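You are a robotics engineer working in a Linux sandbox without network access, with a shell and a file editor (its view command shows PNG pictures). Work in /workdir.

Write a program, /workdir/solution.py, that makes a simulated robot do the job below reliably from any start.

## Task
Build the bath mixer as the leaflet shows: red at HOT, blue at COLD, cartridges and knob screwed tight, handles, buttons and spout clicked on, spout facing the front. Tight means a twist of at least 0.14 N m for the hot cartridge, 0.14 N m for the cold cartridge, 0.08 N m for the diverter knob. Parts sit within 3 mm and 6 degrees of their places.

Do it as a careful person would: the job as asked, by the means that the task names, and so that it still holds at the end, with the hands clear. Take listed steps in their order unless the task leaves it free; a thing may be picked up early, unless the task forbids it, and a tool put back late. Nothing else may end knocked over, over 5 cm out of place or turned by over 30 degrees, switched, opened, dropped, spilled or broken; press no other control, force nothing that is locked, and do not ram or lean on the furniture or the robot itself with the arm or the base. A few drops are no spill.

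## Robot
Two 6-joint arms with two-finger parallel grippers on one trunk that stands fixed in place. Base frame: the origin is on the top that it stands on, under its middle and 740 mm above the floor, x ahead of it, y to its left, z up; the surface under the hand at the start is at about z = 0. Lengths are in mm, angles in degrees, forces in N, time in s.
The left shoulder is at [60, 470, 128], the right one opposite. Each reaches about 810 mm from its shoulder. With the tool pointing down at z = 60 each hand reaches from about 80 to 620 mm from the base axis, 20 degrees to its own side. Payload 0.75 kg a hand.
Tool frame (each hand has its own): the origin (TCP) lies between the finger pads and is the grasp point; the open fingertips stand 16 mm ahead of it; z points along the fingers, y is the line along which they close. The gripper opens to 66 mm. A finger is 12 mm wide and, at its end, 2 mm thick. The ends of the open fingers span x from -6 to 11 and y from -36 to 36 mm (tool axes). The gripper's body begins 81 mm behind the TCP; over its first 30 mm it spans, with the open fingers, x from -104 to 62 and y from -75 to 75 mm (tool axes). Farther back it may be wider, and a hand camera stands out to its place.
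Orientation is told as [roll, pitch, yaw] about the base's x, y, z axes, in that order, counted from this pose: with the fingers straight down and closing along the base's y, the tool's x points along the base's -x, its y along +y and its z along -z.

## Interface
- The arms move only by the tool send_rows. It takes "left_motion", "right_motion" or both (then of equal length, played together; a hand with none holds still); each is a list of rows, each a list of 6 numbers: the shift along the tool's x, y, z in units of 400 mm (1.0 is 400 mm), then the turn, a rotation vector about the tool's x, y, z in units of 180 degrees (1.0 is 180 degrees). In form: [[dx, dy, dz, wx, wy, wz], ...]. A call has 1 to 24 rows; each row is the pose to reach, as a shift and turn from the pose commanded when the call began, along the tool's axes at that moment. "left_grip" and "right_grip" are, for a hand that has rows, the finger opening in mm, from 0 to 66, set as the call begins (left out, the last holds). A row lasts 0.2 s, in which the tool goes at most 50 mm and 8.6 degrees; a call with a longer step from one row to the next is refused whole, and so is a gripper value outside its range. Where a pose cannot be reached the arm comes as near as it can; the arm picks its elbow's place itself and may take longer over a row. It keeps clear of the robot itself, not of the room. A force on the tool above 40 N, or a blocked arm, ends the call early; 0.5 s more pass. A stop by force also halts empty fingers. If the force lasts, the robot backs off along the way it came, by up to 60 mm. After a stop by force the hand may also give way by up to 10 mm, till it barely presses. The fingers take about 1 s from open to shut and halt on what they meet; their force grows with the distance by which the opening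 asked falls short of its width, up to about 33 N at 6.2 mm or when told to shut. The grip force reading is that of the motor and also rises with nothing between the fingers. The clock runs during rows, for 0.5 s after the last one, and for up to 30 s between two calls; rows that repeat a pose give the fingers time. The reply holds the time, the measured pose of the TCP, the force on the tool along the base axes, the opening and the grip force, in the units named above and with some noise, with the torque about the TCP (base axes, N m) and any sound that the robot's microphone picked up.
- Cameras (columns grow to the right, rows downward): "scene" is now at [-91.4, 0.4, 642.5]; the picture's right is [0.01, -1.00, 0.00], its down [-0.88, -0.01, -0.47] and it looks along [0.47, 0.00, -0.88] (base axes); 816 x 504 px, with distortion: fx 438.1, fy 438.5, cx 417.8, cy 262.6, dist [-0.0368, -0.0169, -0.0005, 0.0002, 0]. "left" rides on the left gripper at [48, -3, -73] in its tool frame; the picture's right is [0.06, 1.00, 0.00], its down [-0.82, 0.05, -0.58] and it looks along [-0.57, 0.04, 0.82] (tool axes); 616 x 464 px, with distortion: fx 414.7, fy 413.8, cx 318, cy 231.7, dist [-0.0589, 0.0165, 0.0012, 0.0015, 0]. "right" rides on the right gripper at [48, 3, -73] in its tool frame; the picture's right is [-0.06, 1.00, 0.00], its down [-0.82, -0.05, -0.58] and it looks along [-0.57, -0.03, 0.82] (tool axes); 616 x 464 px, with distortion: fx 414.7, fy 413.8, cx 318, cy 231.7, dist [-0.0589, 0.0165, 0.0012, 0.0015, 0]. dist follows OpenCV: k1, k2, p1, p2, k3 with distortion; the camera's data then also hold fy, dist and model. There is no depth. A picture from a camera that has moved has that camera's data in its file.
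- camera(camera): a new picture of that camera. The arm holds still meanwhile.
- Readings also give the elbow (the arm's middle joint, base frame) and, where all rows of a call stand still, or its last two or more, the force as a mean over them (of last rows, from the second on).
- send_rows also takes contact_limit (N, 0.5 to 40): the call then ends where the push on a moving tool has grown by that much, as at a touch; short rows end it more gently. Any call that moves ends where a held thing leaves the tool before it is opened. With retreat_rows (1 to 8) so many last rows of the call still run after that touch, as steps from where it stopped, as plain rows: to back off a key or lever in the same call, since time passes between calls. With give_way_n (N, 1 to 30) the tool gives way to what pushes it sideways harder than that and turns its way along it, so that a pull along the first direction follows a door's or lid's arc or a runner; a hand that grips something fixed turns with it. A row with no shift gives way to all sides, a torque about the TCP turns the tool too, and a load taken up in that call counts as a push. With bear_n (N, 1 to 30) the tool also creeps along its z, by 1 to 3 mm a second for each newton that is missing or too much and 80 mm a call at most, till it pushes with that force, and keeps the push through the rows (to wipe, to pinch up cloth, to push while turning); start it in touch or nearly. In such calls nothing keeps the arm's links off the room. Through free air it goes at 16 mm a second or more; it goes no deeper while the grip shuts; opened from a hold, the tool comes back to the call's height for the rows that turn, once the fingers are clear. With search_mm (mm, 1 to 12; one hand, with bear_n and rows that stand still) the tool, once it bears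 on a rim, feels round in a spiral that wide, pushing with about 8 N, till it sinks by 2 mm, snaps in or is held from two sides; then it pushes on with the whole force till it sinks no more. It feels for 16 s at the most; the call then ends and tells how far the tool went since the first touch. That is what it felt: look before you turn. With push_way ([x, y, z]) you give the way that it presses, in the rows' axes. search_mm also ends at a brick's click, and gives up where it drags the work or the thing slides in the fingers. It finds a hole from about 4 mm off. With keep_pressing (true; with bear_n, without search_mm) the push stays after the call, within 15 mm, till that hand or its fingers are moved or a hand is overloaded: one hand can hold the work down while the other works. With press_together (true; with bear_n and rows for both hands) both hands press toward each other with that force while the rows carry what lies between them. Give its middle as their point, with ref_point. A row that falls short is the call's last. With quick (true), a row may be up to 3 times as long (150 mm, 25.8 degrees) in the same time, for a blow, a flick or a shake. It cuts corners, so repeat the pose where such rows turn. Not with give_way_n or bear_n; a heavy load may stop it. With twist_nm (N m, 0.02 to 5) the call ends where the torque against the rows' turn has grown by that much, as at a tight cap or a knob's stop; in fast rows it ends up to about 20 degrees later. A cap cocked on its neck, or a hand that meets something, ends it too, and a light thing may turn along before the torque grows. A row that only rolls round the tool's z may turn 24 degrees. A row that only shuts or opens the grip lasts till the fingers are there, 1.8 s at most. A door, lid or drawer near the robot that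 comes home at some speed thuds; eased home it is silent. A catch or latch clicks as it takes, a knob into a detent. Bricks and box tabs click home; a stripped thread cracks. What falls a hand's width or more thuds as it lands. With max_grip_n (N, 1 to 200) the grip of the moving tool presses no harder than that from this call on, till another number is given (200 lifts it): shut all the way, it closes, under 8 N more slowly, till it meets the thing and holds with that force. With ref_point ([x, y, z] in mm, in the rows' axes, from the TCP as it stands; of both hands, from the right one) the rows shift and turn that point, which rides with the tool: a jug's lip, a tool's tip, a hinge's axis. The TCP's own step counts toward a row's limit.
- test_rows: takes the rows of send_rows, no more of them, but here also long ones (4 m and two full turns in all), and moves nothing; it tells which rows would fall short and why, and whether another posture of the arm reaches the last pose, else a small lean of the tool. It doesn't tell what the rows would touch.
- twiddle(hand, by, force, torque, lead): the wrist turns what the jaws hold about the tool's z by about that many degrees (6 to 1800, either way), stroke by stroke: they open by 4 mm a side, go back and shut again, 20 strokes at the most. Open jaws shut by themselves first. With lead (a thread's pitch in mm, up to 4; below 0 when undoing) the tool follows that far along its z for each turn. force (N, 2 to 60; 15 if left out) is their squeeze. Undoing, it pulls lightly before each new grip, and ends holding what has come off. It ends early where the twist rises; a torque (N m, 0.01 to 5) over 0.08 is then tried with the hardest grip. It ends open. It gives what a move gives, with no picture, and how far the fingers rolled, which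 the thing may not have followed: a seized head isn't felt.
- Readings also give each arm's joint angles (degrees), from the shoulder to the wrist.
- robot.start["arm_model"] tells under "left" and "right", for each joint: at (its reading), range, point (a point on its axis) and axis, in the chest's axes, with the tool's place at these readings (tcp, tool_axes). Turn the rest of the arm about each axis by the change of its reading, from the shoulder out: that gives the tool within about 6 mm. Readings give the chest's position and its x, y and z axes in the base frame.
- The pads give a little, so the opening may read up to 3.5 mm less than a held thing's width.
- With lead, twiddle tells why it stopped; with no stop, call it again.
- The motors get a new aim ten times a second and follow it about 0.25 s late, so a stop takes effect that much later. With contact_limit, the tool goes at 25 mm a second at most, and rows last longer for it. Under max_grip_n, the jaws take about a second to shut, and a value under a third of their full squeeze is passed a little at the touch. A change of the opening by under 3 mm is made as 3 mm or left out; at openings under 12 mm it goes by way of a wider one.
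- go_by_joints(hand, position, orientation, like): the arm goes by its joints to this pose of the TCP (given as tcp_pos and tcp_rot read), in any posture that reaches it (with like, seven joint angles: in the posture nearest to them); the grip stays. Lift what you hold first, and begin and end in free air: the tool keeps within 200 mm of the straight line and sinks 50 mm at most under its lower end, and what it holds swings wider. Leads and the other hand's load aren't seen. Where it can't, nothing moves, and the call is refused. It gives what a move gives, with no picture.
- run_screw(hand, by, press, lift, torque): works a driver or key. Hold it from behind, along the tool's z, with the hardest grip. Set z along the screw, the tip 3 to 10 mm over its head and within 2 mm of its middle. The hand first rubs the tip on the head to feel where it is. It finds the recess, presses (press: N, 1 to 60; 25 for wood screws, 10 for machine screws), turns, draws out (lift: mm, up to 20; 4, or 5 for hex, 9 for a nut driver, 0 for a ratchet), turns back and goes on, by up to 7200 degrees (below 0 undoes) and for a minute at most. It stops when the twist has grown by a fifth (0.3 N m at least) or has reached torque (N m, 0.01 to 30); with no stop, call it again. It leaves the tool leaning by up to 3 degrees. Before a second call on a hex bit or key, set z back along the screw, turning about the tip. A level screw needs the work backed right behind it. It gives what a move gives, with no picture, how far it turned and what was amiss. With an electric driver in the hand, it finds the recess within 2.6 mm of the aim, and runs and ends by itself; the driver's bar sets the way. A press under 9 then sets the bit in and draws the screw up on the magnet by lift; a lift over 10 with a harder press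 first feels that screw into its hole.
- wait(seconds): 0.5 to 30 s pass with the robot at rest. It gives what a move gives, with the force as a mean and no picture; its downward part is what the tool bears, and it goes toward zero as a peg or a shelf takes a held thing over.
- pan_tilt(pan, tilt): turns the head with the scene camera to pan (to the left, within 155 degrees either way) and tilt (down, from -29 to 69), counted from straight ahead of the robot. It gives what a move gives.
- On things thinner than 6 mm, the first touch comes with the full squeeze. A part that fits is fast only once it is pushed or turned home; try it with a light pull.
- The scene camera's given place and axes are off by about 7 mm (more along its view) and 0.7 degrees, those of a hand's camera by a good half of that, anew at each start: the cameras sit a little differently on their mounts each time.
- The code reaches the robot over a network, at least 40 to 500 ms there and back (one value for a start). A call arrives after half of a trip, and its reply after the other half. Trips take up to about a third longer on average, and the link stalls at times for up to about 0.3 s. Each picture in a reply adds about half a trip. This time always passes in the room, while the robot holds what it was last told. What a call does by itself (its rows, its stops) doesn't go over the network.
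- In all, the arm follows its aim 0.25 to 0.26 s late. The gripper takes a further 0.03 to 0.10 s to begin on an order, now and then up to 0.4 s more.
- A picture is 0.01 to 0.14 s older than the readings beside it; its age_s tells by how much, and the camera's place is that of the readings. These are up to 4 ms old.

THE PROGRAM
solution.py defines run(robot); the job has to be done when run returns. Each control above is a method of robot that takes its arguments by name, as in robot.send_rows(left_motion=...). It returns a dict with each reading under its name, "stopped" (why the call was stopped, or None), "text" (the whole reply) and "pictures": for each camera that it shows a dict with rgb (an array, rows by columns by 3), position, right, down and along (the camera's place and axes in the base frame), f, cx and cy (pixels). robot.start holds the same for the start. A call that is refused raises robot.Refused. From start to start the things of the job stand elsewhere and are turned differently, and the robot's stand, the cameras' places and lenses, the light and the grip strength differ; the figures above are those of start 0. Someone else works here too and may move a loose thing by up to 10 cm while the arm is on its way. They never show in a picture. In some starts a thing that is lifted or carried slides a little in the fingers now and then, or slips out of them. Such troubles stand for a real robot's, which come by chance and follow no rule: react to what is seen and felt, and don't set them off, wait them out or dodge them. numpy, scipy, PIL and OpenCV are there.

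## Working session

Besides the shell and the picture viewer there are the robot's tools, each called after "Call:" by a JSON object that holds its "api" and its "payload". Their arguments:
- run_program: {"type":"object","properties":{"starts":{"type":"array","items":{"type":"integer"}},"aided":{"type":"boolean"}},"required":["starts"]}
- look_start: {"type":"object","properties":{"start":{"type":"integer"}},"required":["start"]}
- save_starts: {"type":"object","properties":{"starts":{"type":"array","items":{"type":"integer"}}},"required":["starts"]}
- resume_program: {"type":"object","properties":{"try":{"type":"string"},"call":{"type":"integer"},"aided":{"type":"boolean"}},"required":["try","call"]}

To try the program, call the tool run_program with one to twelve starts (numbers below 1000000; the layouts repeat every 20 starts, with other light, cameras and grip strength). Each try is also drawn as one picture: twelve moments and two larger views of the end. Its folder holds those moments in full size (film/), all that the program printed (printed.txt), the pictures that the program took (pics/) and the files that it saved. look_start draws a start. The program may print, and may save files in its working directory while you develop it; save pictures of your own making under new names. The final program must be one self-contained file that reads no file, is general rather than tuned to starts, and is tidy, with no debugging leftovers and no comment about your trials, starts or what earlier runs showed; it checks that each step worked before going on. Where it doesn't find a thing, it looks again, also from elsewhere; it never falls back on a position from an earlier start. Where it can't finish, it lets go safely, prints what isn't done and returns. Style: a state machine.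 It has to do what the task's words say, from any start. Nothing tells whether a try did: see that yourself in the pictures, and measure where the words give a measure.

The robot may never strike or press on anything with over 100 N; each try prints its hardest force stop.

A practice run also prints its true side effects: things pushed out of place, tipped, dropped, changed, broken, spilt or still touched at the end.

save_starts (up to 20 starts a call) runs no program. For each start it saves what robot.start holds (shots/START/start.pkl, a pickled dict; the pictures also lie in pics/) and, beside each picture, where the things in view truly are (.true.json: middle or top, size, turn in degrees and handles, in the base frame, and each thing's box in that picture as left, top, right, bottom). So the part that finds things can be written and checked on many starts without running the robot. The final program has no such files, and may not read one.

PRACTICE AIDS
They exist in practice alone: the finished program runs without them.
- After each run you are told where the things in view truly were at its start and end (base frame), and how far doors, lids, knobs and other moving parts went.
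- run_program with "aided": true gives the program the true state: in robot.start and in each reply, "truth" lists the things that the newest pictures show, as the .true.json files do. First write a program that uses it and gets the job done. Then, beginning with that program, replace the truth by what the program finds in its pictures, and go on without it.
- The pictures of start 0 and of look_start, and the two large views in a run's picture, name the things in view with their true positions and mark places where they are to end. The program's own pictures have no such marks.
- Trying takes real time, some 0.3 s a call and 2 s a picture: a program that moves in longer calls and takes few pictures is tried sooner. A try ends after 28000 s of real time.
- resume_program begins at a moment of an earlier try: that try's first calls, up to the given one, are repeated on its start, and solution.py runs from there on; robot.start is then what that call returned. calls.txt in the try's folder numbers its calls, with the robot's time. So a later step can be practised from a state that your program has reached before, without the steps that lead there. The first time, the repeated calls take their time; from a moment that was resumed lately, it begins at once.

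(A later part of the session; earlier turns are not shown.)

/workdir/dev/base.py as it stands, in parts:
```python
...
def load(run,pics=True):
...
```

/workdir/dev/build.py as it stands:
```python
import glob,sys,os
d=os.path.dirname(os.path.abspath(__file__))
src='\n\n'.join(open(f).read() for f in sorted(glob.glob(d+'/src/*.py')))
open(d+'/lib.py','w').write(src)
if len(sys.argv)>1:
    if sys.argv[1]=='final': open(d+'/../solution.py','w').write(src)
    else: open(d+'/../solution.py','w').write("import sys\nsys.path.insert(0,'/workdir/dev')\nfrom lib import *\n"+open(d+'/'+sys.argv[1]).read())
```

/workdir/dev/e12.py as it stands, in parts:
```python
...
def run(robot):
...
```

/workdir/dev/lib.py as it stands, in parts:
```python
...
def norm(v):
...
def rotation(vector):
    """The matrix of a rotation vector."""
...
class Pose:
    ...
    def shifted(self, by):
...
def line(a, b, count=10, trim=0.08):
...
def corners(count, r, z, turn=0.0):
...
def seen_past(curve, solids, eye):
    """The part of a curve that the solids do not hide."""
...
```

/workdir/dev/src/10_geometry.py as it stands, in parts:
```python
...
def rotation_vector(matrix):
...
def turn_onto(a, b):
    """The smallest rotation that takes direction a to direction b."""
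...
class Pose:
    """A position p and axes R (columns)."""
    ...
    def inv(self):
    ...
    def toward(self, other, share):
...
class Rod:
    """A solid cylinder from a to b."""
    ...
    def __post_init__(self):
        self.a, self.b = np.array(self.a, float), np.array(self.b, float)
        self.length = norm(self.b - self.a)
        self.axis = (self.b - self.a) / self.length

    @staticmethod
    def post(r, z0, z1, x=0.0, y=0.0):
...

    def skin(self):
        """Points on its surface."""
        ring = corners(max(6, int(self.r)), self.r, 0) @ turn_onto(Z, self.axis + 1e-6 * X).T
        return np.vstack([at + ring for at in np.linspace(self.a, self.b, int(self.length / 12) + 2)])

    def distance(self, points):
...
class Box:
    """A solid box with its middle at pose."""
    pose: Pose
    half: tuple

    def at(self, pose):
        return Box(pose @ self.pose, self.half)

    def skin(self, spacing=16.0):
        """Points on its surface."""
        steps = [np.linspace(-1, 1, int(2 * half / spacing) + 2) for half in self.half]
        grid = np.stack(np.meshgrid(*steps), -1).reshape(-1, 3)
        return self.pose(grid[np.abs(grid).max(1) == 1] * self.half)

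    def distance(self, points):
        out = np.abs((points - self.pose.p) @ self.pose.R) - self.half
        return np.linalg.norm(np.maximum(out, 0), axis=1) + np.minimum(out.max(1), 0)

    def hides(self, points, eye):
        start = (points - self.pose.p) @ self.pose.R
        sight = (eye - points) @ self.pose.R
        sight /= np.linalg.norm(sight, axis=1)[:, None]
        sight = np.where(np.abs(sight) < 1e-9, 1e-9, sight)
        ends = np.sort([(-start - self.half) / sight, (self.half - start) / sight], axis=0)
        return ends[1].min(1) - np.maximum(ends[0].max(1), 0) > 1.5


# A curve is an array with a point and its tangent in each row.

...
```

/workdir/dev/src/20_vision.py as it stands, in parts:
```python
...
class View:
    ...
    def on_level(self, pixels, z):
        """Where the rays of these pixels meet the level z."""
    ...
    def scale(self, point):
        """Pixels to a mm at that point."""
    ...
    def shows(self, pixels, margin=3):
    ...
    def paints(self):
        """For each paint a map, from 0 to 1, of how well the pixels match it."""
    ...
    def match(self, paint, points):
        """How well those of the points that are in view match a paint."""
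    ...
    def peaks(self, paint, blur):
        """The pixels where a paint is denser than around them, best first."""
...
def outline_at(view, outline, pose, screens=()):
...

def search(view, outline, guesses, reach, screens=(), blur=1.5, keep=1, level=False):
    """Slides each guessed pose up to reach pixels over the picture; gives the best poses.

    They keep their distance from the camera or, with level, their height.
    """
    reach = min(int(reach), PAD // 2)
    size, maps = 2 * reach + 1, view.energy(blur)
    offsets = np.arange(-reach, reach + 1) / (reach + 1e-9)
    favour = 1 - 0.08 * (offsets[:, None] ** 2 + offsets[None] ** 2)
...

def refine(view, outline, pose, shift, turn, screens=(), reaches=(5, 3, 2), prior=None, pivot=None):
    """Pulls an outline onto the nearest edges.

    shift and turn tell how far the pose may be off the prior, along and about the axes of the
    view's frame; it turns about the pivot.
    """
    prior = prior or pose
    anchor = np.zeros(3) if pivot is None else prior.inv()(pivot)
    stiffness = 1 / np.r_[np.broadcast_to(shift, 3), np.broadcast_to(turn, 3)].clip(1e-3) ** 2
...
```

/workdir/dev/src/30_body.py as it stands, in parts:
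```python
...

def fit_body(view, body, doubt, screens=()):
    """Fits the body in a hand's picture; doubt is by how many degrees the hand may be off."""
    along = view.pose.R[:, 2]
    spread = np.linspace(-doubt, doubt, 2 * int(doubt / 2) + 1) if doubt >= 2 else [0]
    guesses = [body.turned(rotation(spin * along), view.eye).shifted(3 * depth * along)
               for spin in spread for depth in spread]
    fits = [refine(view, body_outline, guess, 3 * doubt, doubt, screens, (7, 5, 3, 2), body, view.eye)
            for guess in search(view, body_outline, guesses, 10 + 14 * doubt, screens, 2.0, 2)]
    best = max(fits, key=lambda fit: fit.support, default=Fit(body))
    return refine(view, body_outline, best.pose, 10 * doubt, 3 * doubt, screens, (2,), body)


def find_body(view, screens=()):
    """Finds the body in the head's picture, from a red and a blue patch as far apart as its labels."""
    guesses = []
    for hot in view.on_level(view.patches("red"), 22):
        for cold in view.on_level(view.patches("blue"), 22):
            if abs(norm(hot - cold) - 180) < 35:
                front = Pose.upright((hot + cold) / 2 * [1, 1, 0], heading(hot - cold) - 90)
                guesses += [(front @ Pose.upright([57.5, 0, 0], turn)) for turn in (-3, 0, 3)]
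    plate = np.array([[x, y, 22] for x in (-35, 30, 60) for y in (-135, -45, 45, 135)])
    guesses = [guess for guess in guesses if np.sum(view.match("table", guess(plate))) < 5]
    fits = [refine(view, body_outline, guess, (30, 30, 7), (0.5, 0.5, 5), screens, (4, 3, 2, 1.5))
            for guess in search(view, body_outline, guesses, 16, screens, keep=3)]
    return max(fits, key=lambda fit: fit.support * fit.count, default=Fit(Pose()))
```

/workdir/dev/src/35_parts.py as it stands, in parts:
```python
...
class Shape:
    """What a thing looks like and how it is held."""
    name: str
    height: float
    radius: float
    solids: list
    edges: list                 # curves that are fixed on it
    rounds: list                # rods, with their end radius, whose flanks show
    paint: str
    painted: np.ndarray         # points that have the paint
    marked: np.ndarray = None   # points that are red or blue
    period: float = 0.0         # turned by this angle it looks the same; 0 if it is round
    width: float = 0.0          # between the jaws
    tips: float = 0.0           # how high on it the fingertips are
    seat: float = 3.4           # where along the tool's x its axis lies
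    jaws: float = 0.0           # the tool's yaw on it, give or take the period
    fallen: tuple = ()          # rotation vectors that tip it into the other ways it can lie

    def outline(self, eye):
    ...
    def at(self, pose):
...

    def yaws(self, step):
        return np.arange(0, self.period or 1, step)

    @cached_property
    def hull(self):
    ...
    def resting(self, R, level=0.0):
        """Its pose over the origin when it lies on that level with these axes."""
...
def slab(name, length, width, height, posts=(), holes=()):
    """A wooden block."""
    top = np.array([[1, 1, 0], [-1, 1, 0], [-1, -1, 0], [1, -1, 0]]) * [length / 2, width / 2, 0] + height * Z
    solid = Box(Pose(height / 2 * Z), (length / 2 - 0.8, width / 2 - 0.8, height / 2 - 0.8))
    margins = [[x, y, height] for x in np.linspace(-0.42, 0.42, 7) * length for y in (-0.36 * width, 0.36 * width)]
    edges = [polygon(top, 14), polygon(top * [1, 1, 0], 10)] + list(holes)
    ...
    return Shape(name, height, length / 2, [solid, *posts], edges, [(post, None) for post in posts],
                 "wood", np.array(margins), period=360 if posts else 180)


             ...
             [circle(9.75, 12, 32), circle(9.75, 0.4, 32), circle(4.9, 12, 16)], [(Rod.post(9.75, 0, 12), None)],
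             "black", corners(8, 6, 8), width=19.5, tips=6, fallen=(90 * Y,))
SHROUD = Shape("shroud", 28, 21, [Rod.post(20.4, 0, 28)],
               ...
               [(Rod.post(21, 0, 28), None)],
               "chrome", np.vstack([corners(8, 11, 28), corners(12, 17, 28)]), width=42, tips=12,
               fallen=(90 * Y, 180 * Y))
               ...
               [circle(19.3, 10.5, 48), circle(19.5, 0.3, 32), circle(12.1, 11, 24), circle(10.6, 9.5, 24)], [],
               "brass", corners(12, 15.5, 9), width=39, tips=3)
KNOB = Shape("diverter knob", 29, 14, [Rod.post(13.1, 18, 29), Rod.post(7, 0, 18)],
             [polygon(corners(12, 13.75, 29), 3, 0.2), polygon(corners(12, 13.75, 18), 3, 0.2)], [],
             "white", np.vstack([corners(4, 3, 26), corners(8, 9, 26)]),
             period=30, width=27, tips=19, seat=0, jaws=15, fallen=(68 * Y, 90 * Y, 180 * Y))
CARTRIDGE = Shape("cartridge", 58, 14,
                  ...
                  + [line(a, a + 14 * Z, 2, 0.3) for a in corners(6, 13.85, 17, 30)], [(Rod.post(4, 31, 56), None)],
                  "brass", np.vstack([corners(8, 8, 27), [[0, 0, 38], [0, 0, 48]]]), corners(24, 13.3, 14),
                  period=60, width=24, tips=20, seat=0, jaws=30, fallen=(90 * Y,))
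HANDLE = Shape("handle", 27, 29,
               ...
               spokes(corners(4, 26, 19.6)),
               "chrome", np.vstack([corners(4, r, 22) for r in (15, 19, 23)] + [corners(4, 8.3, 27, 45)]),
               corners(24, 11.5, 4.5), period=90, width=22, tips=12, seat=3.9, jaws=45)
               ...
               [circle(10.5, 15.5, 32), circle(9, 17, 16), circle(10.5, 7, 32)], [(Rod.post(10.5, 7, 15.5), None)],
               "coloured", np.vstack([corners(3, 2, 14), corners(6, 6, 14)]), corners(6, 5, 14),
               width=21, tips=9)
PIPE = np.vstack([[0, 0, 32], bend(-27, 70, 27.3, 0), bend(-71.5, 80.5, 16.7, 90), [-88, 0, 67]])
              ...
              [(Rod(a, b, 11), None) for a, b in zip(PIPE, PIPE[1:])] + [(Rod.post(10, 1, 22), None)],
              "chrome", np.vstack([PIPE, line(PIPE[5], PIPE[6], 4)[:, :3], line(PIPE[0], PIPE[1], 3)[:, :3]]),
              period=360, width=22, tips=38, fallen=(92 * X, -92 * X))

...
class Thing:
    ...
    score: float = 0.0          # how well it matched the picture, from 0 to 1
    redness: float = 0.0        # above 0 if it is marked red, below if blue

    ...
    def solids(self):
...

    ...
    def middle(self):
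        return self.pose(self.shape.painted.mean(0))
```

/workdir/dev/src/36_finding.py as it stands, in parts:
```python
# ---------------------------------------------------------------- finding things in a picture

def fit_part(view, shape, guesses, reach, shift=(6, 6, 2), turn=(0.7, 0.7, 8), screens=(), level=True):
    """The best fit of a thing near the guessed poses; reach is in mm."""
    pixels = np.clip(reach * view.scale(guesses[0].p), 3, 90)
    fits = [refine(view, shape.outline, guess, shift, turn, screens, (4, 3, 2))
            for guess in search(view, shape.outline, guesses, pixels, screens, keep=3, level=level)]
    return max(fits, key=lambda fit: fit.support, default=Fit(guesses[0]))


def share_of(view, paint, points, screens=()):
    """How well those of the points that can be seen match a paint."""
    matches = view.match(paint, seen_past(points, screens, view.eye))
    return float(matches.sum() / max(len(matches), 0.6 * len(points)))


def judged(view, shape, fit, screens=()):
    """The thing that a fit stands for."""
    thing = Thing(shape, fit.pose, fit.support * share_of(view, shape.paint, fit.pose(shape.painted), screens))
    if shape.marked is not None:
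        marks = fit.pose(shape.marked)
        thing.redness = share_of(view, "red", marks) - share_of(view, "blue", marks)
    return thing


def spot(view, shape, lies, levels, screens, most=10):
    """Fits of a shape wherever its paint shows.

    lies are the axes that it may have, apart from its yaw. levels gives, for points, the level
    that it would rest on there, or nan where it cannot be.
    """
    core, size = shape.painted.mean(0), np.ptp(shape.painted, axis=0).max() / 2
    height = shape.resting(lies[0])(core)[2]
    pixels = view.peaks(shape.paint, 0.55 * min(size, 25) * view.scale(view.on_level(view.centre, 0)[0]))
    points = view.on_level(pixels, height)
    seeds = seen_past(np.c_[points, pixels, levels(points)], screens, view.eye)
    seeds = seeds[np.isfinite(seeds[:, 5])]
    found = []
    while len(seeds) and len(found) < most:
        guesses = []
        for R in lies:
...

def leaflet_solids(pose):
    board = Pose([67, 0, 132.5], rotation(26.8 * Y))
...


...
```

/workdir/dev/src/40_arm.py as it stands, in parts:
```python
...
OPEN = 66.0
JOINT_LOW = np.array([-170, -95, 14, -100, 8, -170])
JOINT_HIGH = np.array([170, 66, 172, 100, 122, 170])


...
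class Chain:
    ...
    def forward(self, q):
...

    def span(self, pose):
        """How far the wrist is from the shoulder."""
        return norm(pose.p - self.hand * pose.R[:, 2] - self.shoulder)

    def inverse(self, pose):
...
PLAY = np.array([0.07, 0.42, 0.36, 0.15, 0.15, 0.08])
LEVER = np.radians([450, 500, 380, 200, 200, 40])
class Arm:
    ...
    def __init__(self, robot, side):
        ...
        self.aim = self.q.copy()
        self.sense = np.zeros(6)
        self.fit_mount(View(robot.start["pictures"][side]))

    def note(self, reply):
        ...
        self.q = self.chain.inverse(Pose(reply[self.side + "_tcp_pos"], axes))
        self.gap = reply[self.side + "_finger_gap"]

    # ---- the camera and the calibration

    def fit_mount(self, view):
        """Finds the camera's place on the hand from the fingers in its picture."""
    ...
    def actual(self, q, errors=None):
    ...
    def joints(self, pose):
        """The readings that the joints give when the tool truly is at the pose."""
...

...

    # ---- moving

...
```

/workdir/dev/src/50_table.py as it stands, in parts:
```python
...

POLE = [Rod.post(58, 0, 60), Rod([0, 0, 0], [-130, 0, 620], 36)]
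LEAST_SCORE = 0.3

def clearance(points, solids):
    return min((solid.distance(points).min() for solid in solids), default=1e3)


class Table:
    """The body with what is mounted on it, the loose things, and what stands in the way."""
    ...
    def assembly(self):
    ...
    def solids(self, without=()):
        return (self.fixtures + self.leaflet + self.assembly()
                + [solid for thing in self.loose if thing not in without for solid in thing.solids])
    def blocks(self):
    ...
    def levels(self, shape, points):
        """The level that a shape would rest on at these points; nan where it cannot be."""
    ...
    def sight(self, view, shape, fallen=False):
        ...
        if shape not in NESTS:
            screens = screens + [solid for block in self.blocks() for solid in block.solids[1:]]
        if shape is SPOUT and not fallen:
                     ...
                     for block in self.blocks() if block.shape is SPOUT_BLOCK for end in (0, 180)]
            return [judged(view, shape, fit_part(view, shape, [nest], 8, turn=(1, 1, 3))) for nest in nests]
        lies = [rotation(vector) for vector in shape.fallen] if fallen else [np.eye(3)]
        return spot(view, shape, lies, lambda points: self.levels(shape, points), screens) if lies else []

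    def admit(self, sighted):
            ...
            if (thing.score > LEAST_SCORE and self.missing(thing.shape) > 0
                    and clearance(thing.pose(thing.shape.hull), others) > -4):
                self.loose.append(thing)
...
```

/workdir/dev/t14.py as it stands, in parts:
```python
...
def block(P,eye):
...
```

View /workdir/pics/a.png

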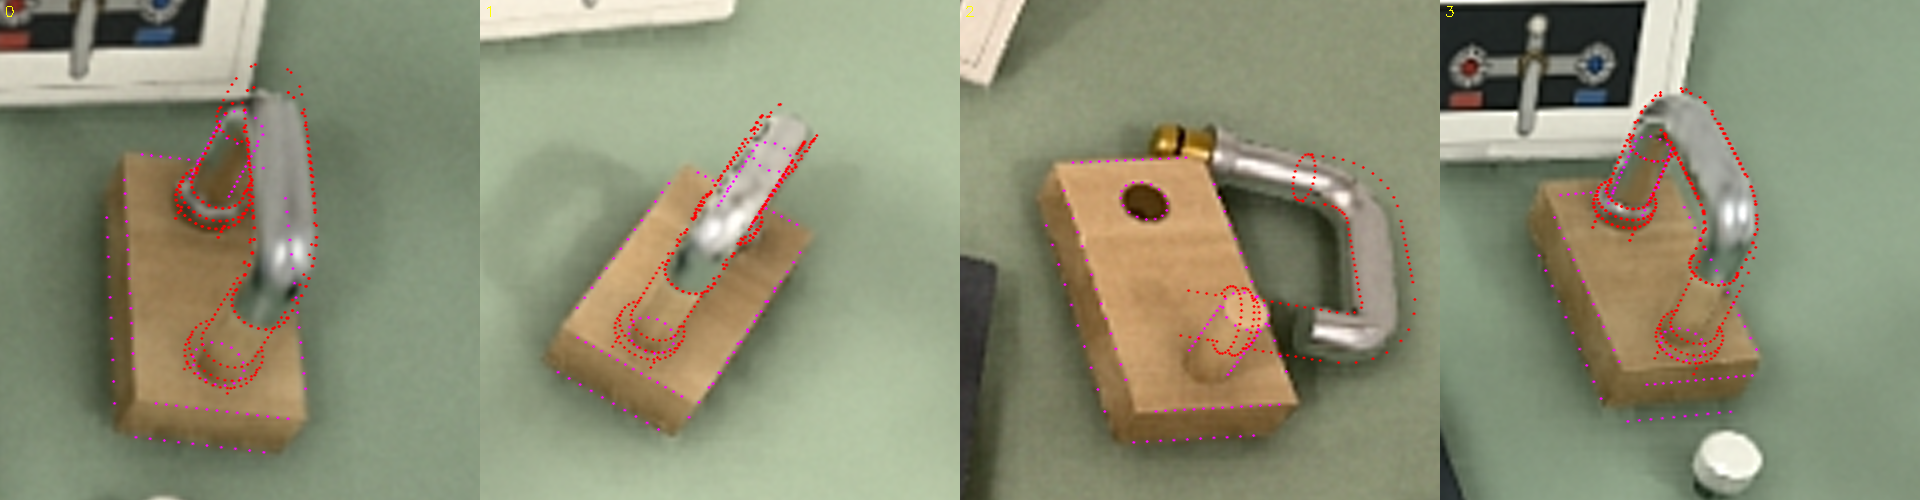

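```bash
cd /workdir/dev; cat > ed.py <<'E'
def sub(p,*pairs):
    p='/workdir/dev/src/'+p; s=open(p).read()
    for a,b in pairs:
        assert s.count(a)>=1,a
        s=s.replace(a,b)
    open(p,'w').write(s)
E
python3 - <<'E'
from ed import sub
sub('35_parts.py',
('''    paint: str
    painted: np.ndarray         # points that have the paint
''','''    paints: dict                # for each of its paints, points that have it
'''),
('"wood", np.array(margins),','{"wood": np.array(margins)},'),
('"black", corners(8, 6, 8),','{"black": corners(8, 6, 8)},'),
('"chrome", np.vstack([corners(8, 11, 28), corners(12, 17, 28)]),','{"chrome": np.vstack([corners(8, 11, 28), corners(12, 17, 28)])},'),
('"brass", corners(12, 15.5, 9),','{"brass": corners(12, 15.5, 9)},'),
('"white", np.vstack([corners(4, 3, 26), corners(8, 9, 26)]),','{"white": np.vstack([corners(4, 3, 26), corners(8, 9, 26)])},'),
('"brass", np.vstack([corners(8, 8, 27), [[0, 0, 38], [0, 0, 48]]]),','{"brass": np.vstack([corners(8, 8, 27), [[0, 0, 38], [0, 0, 48]]])},'),
('"chrome", np.vstack([corners(4, r, 22) for r in (15, 19, 23)] + [corners(4, 8.3, 27, 45)]),','{"chrome": np.vstack([corners(4, r, 22) for r in (15, 19, 23)] + [corners(4, 8.3, 27, 45)])},'),
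('"coloured", np.vstack([corners(3, 2, 14), corners(6, 6, 14)]),','{"coloured": np.vstack([corners(3, 2, 14), corners(6, 6, 14)])},'),
('''"chrome", np.vstack([PIPE, line(PIPE[5], PIPE[6], 4)[:, :3], line(PIPE[0], PIPE[1], 3)[:, :3]]),''',
 '''{"chrome": np.vstack([PIPE[3:9], line(PIPE[5], PIPE[6], 4)[:, :3]]),
               "brass": np.vstack([corners(3, 3, 4), corners(3, 3, 17)])},'''),
('''        return self.pose(self.shape.painted.mean(0))''','''        return self.pose(self.shape.hull.min(0) + self.shape.hull.max(0)) / 2 + self.pose.p / 2'''))
s=open('src/35_parts.py').read().replace("return self.pose(self.shape.hull.min(0) + self.shape.hull.max(0)) / 2 + self.pose.p / 2","return self.pose((self.shape.hull.min(0) + self.shape.hull.max(0)) / 2)"); open('src/35_parts.py','w').write(s)
s=open('src/36_finding.py').read(); b=s.index('def leaflet_solids')
s='''# ---------------------------------------------------------------- finding things in a picture

def judged(view, shape, fit, screens=()):
    """The thing that a fit stands for, scored by its edges and by those paints that can be seen."""
    matches = [view.match(paint, seen_past(fit.pose(points), screens, view.eye))
               for paint, points in shape.paints.items()]
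    shares = [match.mean() for match in matches if len(match) > 2]
    thing = Thing(shape, fit.pose, fit.support * float(np.mean(shares or [0])), fit.support, fit.count)
    if shape.marked is not None:
        marks = fit.pose(shape.marked)
        thing.redness = float(np.sum(view.match("red", marks) - view.match("blue", marks))) / len(marks)
    return thing


def fit_thing(view, shape, guesses, reach, screens=(), shift=(6, 6, 2), turn=(0.7, 0.7, 8), level=True):
    """The best fit of a thing within reach, in mm, of the guessed poses."""
    pixels = max(reach * view.scale(guesses[0].p), 3)
    fits = [refine(view, shape.outline, guess, shift, turn, screens, (4, 3, 2))
            for guess in search(view, shape.outline, guesses, pixels, screens, keep=3, level=level)]
    return max((judged(view, shape, fit, screens) for fit in fits), default=Thing(shape, guesses[0]),
               key=lambda thing: thing.score + thing.support)


def spot(view, shape, paint, lies, levels, screens, most=10):
    """Fits of a shape wherever one of its paints shows.

    lies are the axes that it may have, apart from its yaw. levels gives, for points, the level
    that it would rest on there, or nan where it cannot be.
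    """
    core, size = shape.paints[paint].mean(0), np.ptp(shape.paints[paint], axis=0).max() / 2
    pixels = view.peaks(paint, 0.55 * min(size, 25) * view.scale(view.on_level(view.centre, 0)[0]))
    points = view.on_level(pixels, shape.resting(lies[0])(core)[2])
    seeds = seen_past(np.c_[points, pixels, levels(points)], screens, view.eye)
    seeds = seeds[np.isfinite(seeds[:, 5])]
    yaw_step = min(15, 350 / np.linalg.norm(shape.hull - core, axis=1).max())
    found = []
    while len(seeds) and len(found) < most:
        guesses = []
        for R in lies:
            for yaw in np.arange(0, (shape.period if abs(R[2, 2]) > 0.99 else 360) or 1, yaw_step):
                pose = shape.resting(rotation(yaw * Z) @ R, seeds[0, 5])
                guesses.append(pose.shifted(view.on_level(seeds[0, 3:5], pose(core)[2])[0] - pose(core)))
        found.append(fit_thing(view, shape, guesses, 5 + 0.6 * size, screens))
        seeds = seeds[np.linalg.norm(seeds[:, :3] - seeds[0, :3], axis=1) > 6 + size / 2]
    return found


'''+s[b:]; open('src/36_finding.py','w').write(s)
sub('35_parts.py',('''    redness: float = 0.0 ''','''    support: float = 0.0        # the share of its outline that lay on edges
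    count: int = 0              # how many points of its outline were in view
    redness: float = 0.0 '''))
sub('50_table.py',
('''[solid for block in self.blocks() for solid in block.solids[1:]]''','''[solid for block in self.blocks() for solid in block.solids[:1]]'''),
('''            return [judged(view, shape, fit_part(view, shape, [nest], 8, turn=(1, 1, 3))) for nest in nests]
''','''            return [fit_thing(view, shape, [nest], 14, screens, turn=(1, 1, 4)) for nest in nests]
'''),
('''        return spot(view, shape, lies, lambda points: self.levels(shape, points), screens) if lies else []
''','''        return [thing for paint in shape.paints if lies
                for thing in spot(view, shape, paint, lies, lambda points: self.levels(shape, points), screens)]
'''))
E
python3 build.py; python3 t19.py
```

```text
13 L blo70/99! blo37/4 spo50/1 car60/4 car56/5 col91/4 kno91/5 sea82/3 sea76/2 shr85/1 shr79/4 han76/3 han64/525! MISS ['button'] 4s
[(0.37, array([ 319., -301.,    5.]), 172), (0.5, array([ 399., -313.,    4.]), -9)] [ 356.98 -304.55   -0.4 ] 171.97725828210307
12 L blo72/2 blo75/1 spo55/7 car62/3 car59/3 col96/1 kno95/1 sea72/0 sea63/3 shr76/2 shr65/4 han67/3 han66/4 MISS ['button'] 3s
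[(0.47, array([ 387., -313.,    5.]), 146), (0.55, array([ 466., -367.,    5.]), -34)] [ 427.84 -342.98    0.29] 144.8030552868556
5 L blo72/1 blo80/0 spo46/3 car64/0 car60/1 col90/1 kno95/2 sea84/0 sea62/1 shr87/0 shr72/0 han67/0 han54/2 MISS ['button'] 21s
[(0.08, array([ 439., -159.,    3.]), 20), (0.07, array([ 356., -190.,    4.]), -158)] [ 402.84 -169.3    -1.04] 20.55868079114404
11 L blo74/1 blo62/3 spo62/6 car74/2 car72/3 col93/1 kno96/3 sea92/1 sea77/3 shr75/0 shr54/3 han80/3 han45/4 MISS ['button'] 4s
[(0.34, array([ 449., -436.,    4.]), -180), (0.62, array([ 540., -436.,    5.]), -1)] [ 496.72 -434.1    -0.51] -179.8753618150004
```

View /workdir/pics/a.png

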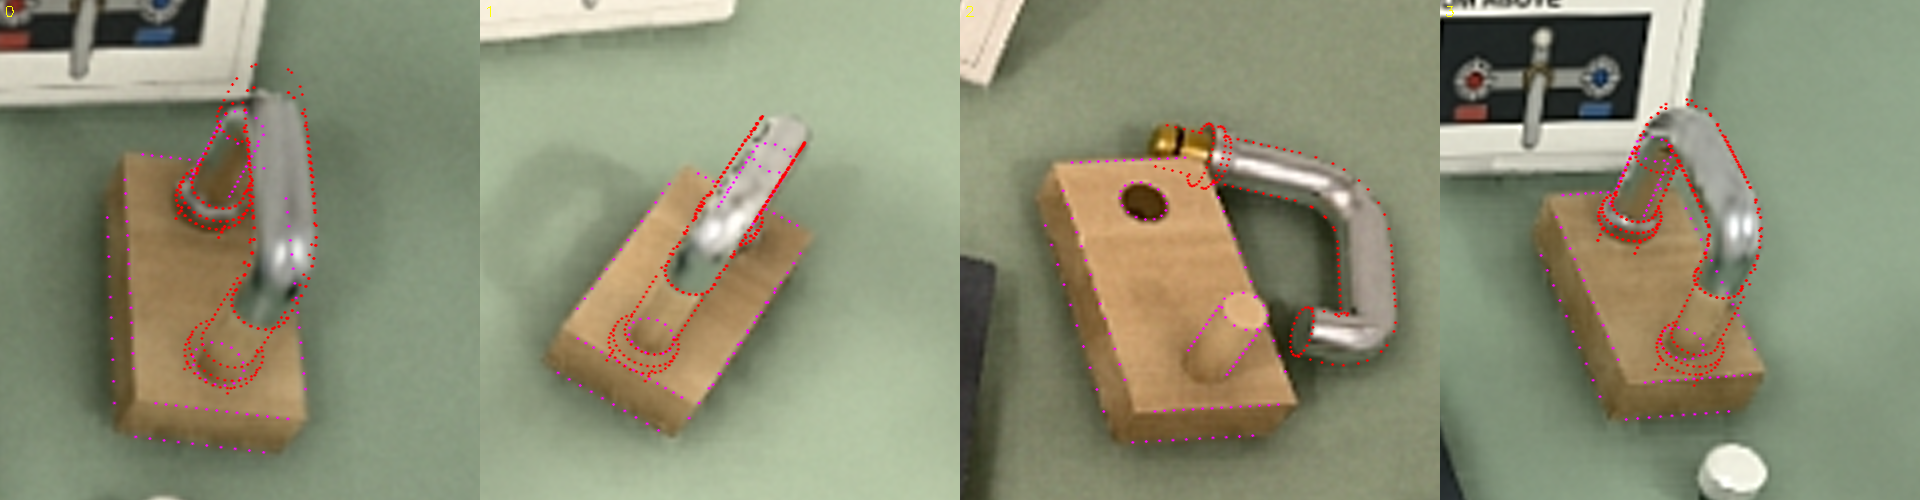

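```bash
cd /workdir/dev; python3 - <<'E'
from ed import sub
sub('36_finding.py',
('''    thing = Thing(shape, fit.pose, fit.support * float(np.mean(shares or [0])), fit.support, fit.count)
''','''    shown = min(1.0, fit.count / len(outline_at(view, shape.outline, fit.pose)) / 0.55)
    thing = Thing(shape, fit.pose, shown * fit.support * float(np.mean(shares or [0])), shown * fit.support)
'''),
('''    points = view.on_level(pixels, shape.resting(lies[0])(core)[2])
    seeds = seen_past(np.c_[points, pixels, levels(points)], screens, view.eye)
    seeds = seeds[np.isfinite(seeds[:, 5])]
''','''    points = view.on_level(pixels, shape.resting(lies[0])(core)[2])
    seeds = np.c_[points + levels(points)[:, None] * Z, pixels, levels(points)]
    seeds = seen_past(seeds[np.isfinite(seeds[:, 5])], screens, view.eye)
'''))
sub('35_parts.py',('''    count: int = 0              # how many points of its outline were in view
''',''),('width=39, tips=3)','width=39, tips=4)'),('width=24, tips=20','width=24, tips=21'),('width=27, tips=19','width=27, tips=17'),
('''    def yaws(self, step):
        return np.arange(0, self.period or 1, step)

''',''),('period=360, width=22, tips=38,','period=360, width=22, tips=38, jaws=180,'))
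sub('10_geometry.py',
('''        self.axis = (self.b - self.a) / self.length
''','''        self.axis = (self.b - self.a) / self.length
        self.middle, self.bound = (self.a + self.b) / 2, np.hypot(self.length / 2, self.r)
'''),
('''    def skin(self):
        """Points on its surface."""
        ring = corners(max(6, int(self.r)), self.r, 0) @ turn_onto(Z, self.axis + 1e-6 * X).T
        return np.vstack([at + ring for at in np.linspace(self.a, self.b, int(self.length / 12) + 2)])
''','''    def skin(self, spacing=12.0):
        """Points on its surface."""
        ring = corners(4 * int(2 * self.r / spacing + 1.5), self.r, 0) @ turn_onto(Z, self.axis + 1e-6 * X).T
        return np.vstack([at + ring for at in np.linspace(self.a, self.b, int(self.length / spacing) + 2)])
'''),
('''    half: tuple

''','''    half: tuple

    def __post_init__(self):
        self.middle, self.bound = self.pose.p, norm(self.half)

'''),
('''# A curve is an array''','''def gaps(points, solids, far=40.0):
    """The distance from the points to each solid, up to far."""
    low, high = points.min(0), points.max(0)
    middles = np.array([solid.middle for solid in solids]).reshape(-1, 3)
    near = np.linalg.norm(middles - middles.clip(low, high), axis=1) - [solid.bound for solid in solids] < far
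    return np.array([min(solid.distance(points).min(), far) if close else far for solid, close in zip(solids, near)])


# A curve is an array'''))
sub('50_table.py',('''def clearance(points, solids):
    return min((solid.distance(points).min() for solid in solids), default=1e3)


''',''),('clearance(thing.pose(thing.shape.hull), others) > -4','np.all(gaps(thing.pose(thing.shape.hull), others) > -4)'),
('''POLE = [''','''TOP = Box(Pose([300, 0, -50]), (1000, 1000, 50))
POLE = ['''),('return (self.fixtures + self.leaflet + self.assembly()','return ([TOP] + self.fixtures + self.leaflet + self.assembly()'))
sub('30_body.py',
('''def fit_body(view, body, doubt, screens=()):
    """Fits the body in a hand's picture; doubt is by how many degrees the hand may be off."""''',
'''def fit_body(view, outline, body, doubt, screens=()):
    """Fits the body in a hand's picture; doubt is by how many degrees the hand may be off."""'''),
('refine(view, body_outline,','refine(view, outline,'),('search(view, body_outline,','search(view, outline,'),
('def find_body(view, screens=()):','def find_body(view, outline):'),
('(0.5, 0.5, 5), screens, (4, 3, 2, 1.5))','(0.5, 0.5, 5), view.screens, (4, 3, 2, 1.5))'),('guesses, 16, screens, keep=3)','guesses, 16, view.screens, keep=3)'))

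sub('40_arm.py',
('''JOINT_LOW = np.array([-170, -95, 14, -100, 8, -170])
JOINT_HIGH = np.array([170, 66, 172, 100, 122, 170])
''','''TIPS = 16.0
JOINT_LOW = np.array([-170, -95, 25, -100, 8, -171])
JOINT_HIGH = np.array([170, 66, 168, 100, 120, 171])

# The room that a hand takes: its fingers' cross sections (z, x from, x to, thickness) and its body.
FINGER_SECTIONS = np.array([[16, -2, 9, 2], [-15, -13, 15, 16], [-45, -24, 21, 27], [-81, -35, 28, 40]])
FINGER_SKIN = np.array([[x, y, z] for a, b in zip(FINGER_SECTIONS, FINGER_SECTIONS[1:])
                        for z, low, high, thickness in np.linspace(a, b, 5)
                        for x in np.linspace(low, high, 4) for y in (0, thickness)])
HAND = [Box(Pose([0, 0, -96]), (40, 75, 15)), Box(Pose([-52, 0, -111]), (52, 34, 30)),
        Box(Pose([50, 0, -86]), (15, 24, 25)), Rod([0, 0, -111], [0, 0, -225], 42)]
HAND_SKIN = np.vstack([solid.skin(22) for solid in HAND])
'''),
('''    def span(self, pose):
        """How far the wrist is from the shoulder."""
        return norm(pose.p - self.hand * pose.R[:, 2] - self.shoulder)
''','''    def links(self, q):
        """The upper arm and the forearm."""
        elbow = self.shoulder + self.upper * rotation(q[0] * Z) @ rotation((q[1] + self.crook) * Y) @ Z
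        return [Rod(self.shoulder, elbow, 50), Rod(elbow, self.forward(q)(-self.hand * Z), 38)]
'''),
('''        self.sense = np.zeros(6)
        self.fit_mount(''','''        self.droop, self.sense = np.zeros(6), np.zeros(6)
        self.fit_mount('''),
('''        self.gap = reply[self.side + "_finger_gap"]
''','''        self.gap = reply[self.side + "_finger_gap"]
        self.twist = -reply[self.side + "_moment"][2]
'''))
s=open('src/40_arm.py').read(); a=s.index('    # ---- moving')
s=s[:a]+'''    # ---- the room that it needs

    def reaches(self, pose):
        q = self.joints(pose)
        return bool(np.all((q > JOINT_LOW) & (q < JOINT_HIGH)))

    def solids(self):
        both = Box(Pose([0, 0, -32]), (25, self.gap / 2 + 25, 48))
        return self.chain.links(self.q) + [solid.at(self.tool) for solid in HAND + [both]]

    def room(self, q, gap, solids, load=None):
        """The distance to each solid at these joints; the hand's body keeps a margin of its own."""
        tool = self.actual(q)
        finger = FINGER_SKIN + [0, gap / 2, 0]
        near = np.vstack([finger, finger * [1, -1, 1]] + ([] if load is None else [load]))
        far = np.vstack([tool(HAND_SKIN), self.chain.links(q)[1].skin(60)])
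        return np.minimum(gaps(tool(near), solids), gaps(far, solids) - 6)

    # ---- moving

    def send(self, aims, grip=None, **options):
        """Commands the joints of aims, one row each. Tells whether the call ran to its end."""
        start = self.chain.forward(self.aim).inv()
        steps = [start @ self.chain.forward(q) for q in aims]
        options[self.side + "_motion"] = [np.r_[step.p / 400, rotation_vector(step.R) / 180].tolist()
                                          for step in steps]
        if grip is not None:
            options[self.side + "_grip"] = float(np.clip(grip, 0, OPEN))
        self.note(self.robot.send_rows(**options))
        self.aim = self.q.copy() if self.reply["stopped"] else aims[-1]
        return not self.reply["stopped"]

    def rows(self, start, end, pace=44.0):
        """Aims that lead from start to end in steps that a row can make."""
        jump = self.chain.forward(start).inv() @ self.chain.forward(end)
        turn = np.abs(end - start)
        turns = turn[5] / 22 if turn[:5].max() < 1e-6 else max(norm(rotation_vector(jump.R)), turn.max()) / 7.5
        return list(np.linspace(start, end, int(max(norm(jump.p) / pace, turns)) + 2)[1:])

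    def follow(self, path, pace=44.0, **options):
        """Runs the joints along a path through free air, leading each by its droop and its play."""
        aims, last = [self.aim], self.q
        for q in path:
            self.sense = np.where(np.abs(q - last) * LEVER > 0.15, np.sign(q - last), self.sense)
            aims += self.rows(aims[-1], q + self.droop + self.sense * PLAY, pace)
            last = q
        if not all(self.send(aims[k:k + 24], **options) for k in range(1, len(aims), 24)):
            return False
        self.droop = self.aim - self.q - self.sense * PLAY
        return True

    def straight(self, start, end, spacing=24.0):
        """The path of the joints on a straight line between two poses."""
        count = int(max(norm(end.p - start.p) / spacing, norm(rotation_vector(end.R @ start.R.T)) / 6)) + 1
        return [self.joints(start.toward(end, share)) for share in np.arange(1, count + 1) / count]

    def move(self, pose, spacing=24.0, **options):
        return self.follow(self.straight(self.tool, pose, spacing), **options)

    def settle(self, pose, sideways=0.8, along=1.5, tries=6):
        """Moves to the pose and corrects till the fingertips are that near their place."""
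        for _ in range(tries):
            miss = (pose.inv() @ self.tool)(TIPS * Z) - TIPS * Z
            if norm(miss[:2]) < sideways and abs(miss[2]) < along:
                break
            self.move(pose, 10)

    def creep(self, pose, pace=3.0):
        """Adds to the command what is missing to the pose; in touch, that makes the tool press."""
        return self.send(self.rows(self.aim, self.aim + self.joints(pose) - self.q, pace)[-24:])

    def relax(self):
        """Takes the push out of the command."""
        self.send(self.rows(self.aim, self.q + self.droop))

    def bear(self, force, search):
        """Pushes straight down with that force, feeling round for a hole. Tells whether it snapped."""
        self.send([self.aim] * 3, bear_n=force, search_mm=search, push_way=(-Z @ self.tool.R).tolist())
        self.aim = self.q.copy()
        return self.heard("snap", "click")

    def heard(self, *sounds):
        return any(line.startswith("heard") and sound in line
                   for line in self.reply["text"].splitlines() for sound in sounds)

    def roll(self, by, **options):
        return self.send(self.rows(self.aim, self.aim + [0, 0, 0, 0, 0, by]), **options)

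    def open(self, gap):
        self.send([self.aim], gap)

    def shut(self, force=200):
        self.send([self.aim], 0, max_grip_n=force)
        self.send([self.aim] * 2)
'''
open('src/40_arm.py','w').write(s)
E
python3 - <<'E'
import sys; sys.path.insert(0,'/workdir/dev')
from base import *
for run,a,b in(('012_start5',47,66),('015_start13',0,40)):
    L=load('/workdir/runs/'+run,False); print(run,len(L))
    for i,(n,kw,r,t) in list(enumerate(L))[a:b]:
        if n!='send_rows': continue
        h='left' if 'left_motion' in kw else 'right'
        ex=[l for l in r['text'].split('\n') if not l.startswith(('left_','right_','time_s','chest','head'))]
        if run[1:3]=='12' or 'bear_n' in kw: print(i,len(kw[h+'_motion']),{k:v for k,v in kw.items() if 'motion' not in k},r[h+'_joint angles'][6],r[h+'_moment'],r[h+'_finger_gap'],r['stopped'],ex)
E
```

```text
012_start5 108
47 4 {} -0.8 [0.28, 0.14, -0.05] 23.5 None ["left joints allow a turn about the tool's z of: [170.0, -170.0]"]
48 7 {'twist_nm': 0.15} -60.2 [-0.01, 0.33, 0.08] 23.2 None ["left joints allow a turn about the tool's z of: [110.0, -230.0]"]
49 7 {'twist_nm': 0.15} -120.3 [-0.35, 0.0, 0.06] 23.2 None ["left joints allow a turn about the tool's z of: [50.0, -290.0]"]
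50 7 {'twist_nm': 0.15} -174.6 [-0.1, 0.3, 0.08] 23.2 None ['left hand out of reach, approached as far as the arm can: row 7 (row 7: joint 6 at its end (1 is at the shoulder); short by 1.0 mm and 5.0 degrees)', "left joints allow a turn about the tool's z of: [0.0, -350.0]"]
52 1 {'left_grip': 36.0} -175.2 [-0.24, -0.03, 0.06] 36.2 None ["left joints allow a turn about the tool's z of: [0.0, -350.0]"]
53 16 {} 124.3 [-0.09, -0.11, -0.02] 36.2 None ["left joints allow a turn about the tool's z of: [300.0, -50.0]"]
54 1 {} 124.7 [0.23, 0.21, 0.02] 36.2 None ["left joints allow a turn about the tool's z of: [300.0, -50.0]"]
55 1 {'left_grip': 0.0} 124.8 [-0.3, -0.05, -0.01] 23.5 None ["left joints allow a turn about the tool's z of: [300.0, -50.0]"]
56 7 {'twist_nm': 0.15} 65.2 [-0.02, -0.01, -0.01] 23.5 None ["left joints allow a turn about the tool's z of: [240.0, -110.0]"]
57 7 {'twist_nm': 0.15} 5.1 [-0.18, -0.16, 0.02] 23.5 None ["left joints allow a turn about the tool's z of: [180.0, -170.0]"]
58 7 {'twist_nm': 0.15} -55.1 [0.15, 0.14, 0.01] 23.5 None ["left joints allow a turn about the tool's z of: [120.0, -230.0]"]
59 7 {'twist_nm': 0.15} -114.7 [0.16, 0.12, -0.01] 23.2 None ["left joints allow a turn about the tool's z of: [60.0, -290.0]"]
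60 7 {'twist_nm': 0.15} -174.8 [0.17, 0.17, 0.02] 23.2 None ["left joints allow a turn about the tool's z of: [0.0, -350.0]"]
62 1 {'left_grip': 36.0} -175.1 [-0.24, -0.1, 0.08] 36.2 None ["left joints allow a turn about the tool's z of: [0.0, -350.0]"]
63 16 {} 124.3 [0.0, 0.11, 0.02] 36.2 None ["left joints allow a turn about the tool's z of: [300.0, -50.0]"]
64 1 {} 124.4 [0.22, 0.12, -0.09] 36.2 None ["left joints allow a turn about the tool's z of: [300.0, -50.0]"]
65 1 {'left_grip': 0.0} 124.3 [0.28, 0.31, -0.01] 23.5 None ["left joints allow a turn about the tool's z of: [300.0, -50.0]"]
015_start13 70
6 10 {'bear_n': 25, 'search_mm': 5} 11.2 [-0.31, -0.39, 0.02] 22.7 stopped in row 10 (left hand): it sank and bears again, or is held from two sides; the commanded pose is now the measured one ["left joints allow a turn about the tool's z of: [180.0, -160.0]", 'the left tool went since the first touch: [-2.6, -1.1, -16.3]', 'heard: snap', 'stopped in row 10 (left hand): it sank and bears again, or is held from two sides; the commanded pose is now the measured one']
9 15 {'bear_n': 28} 11.3 [0.75, 0.3, 0.09] 22.7 None ["left joints allow a turn about the tool's z of: [180.0, -160.0]"]
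```

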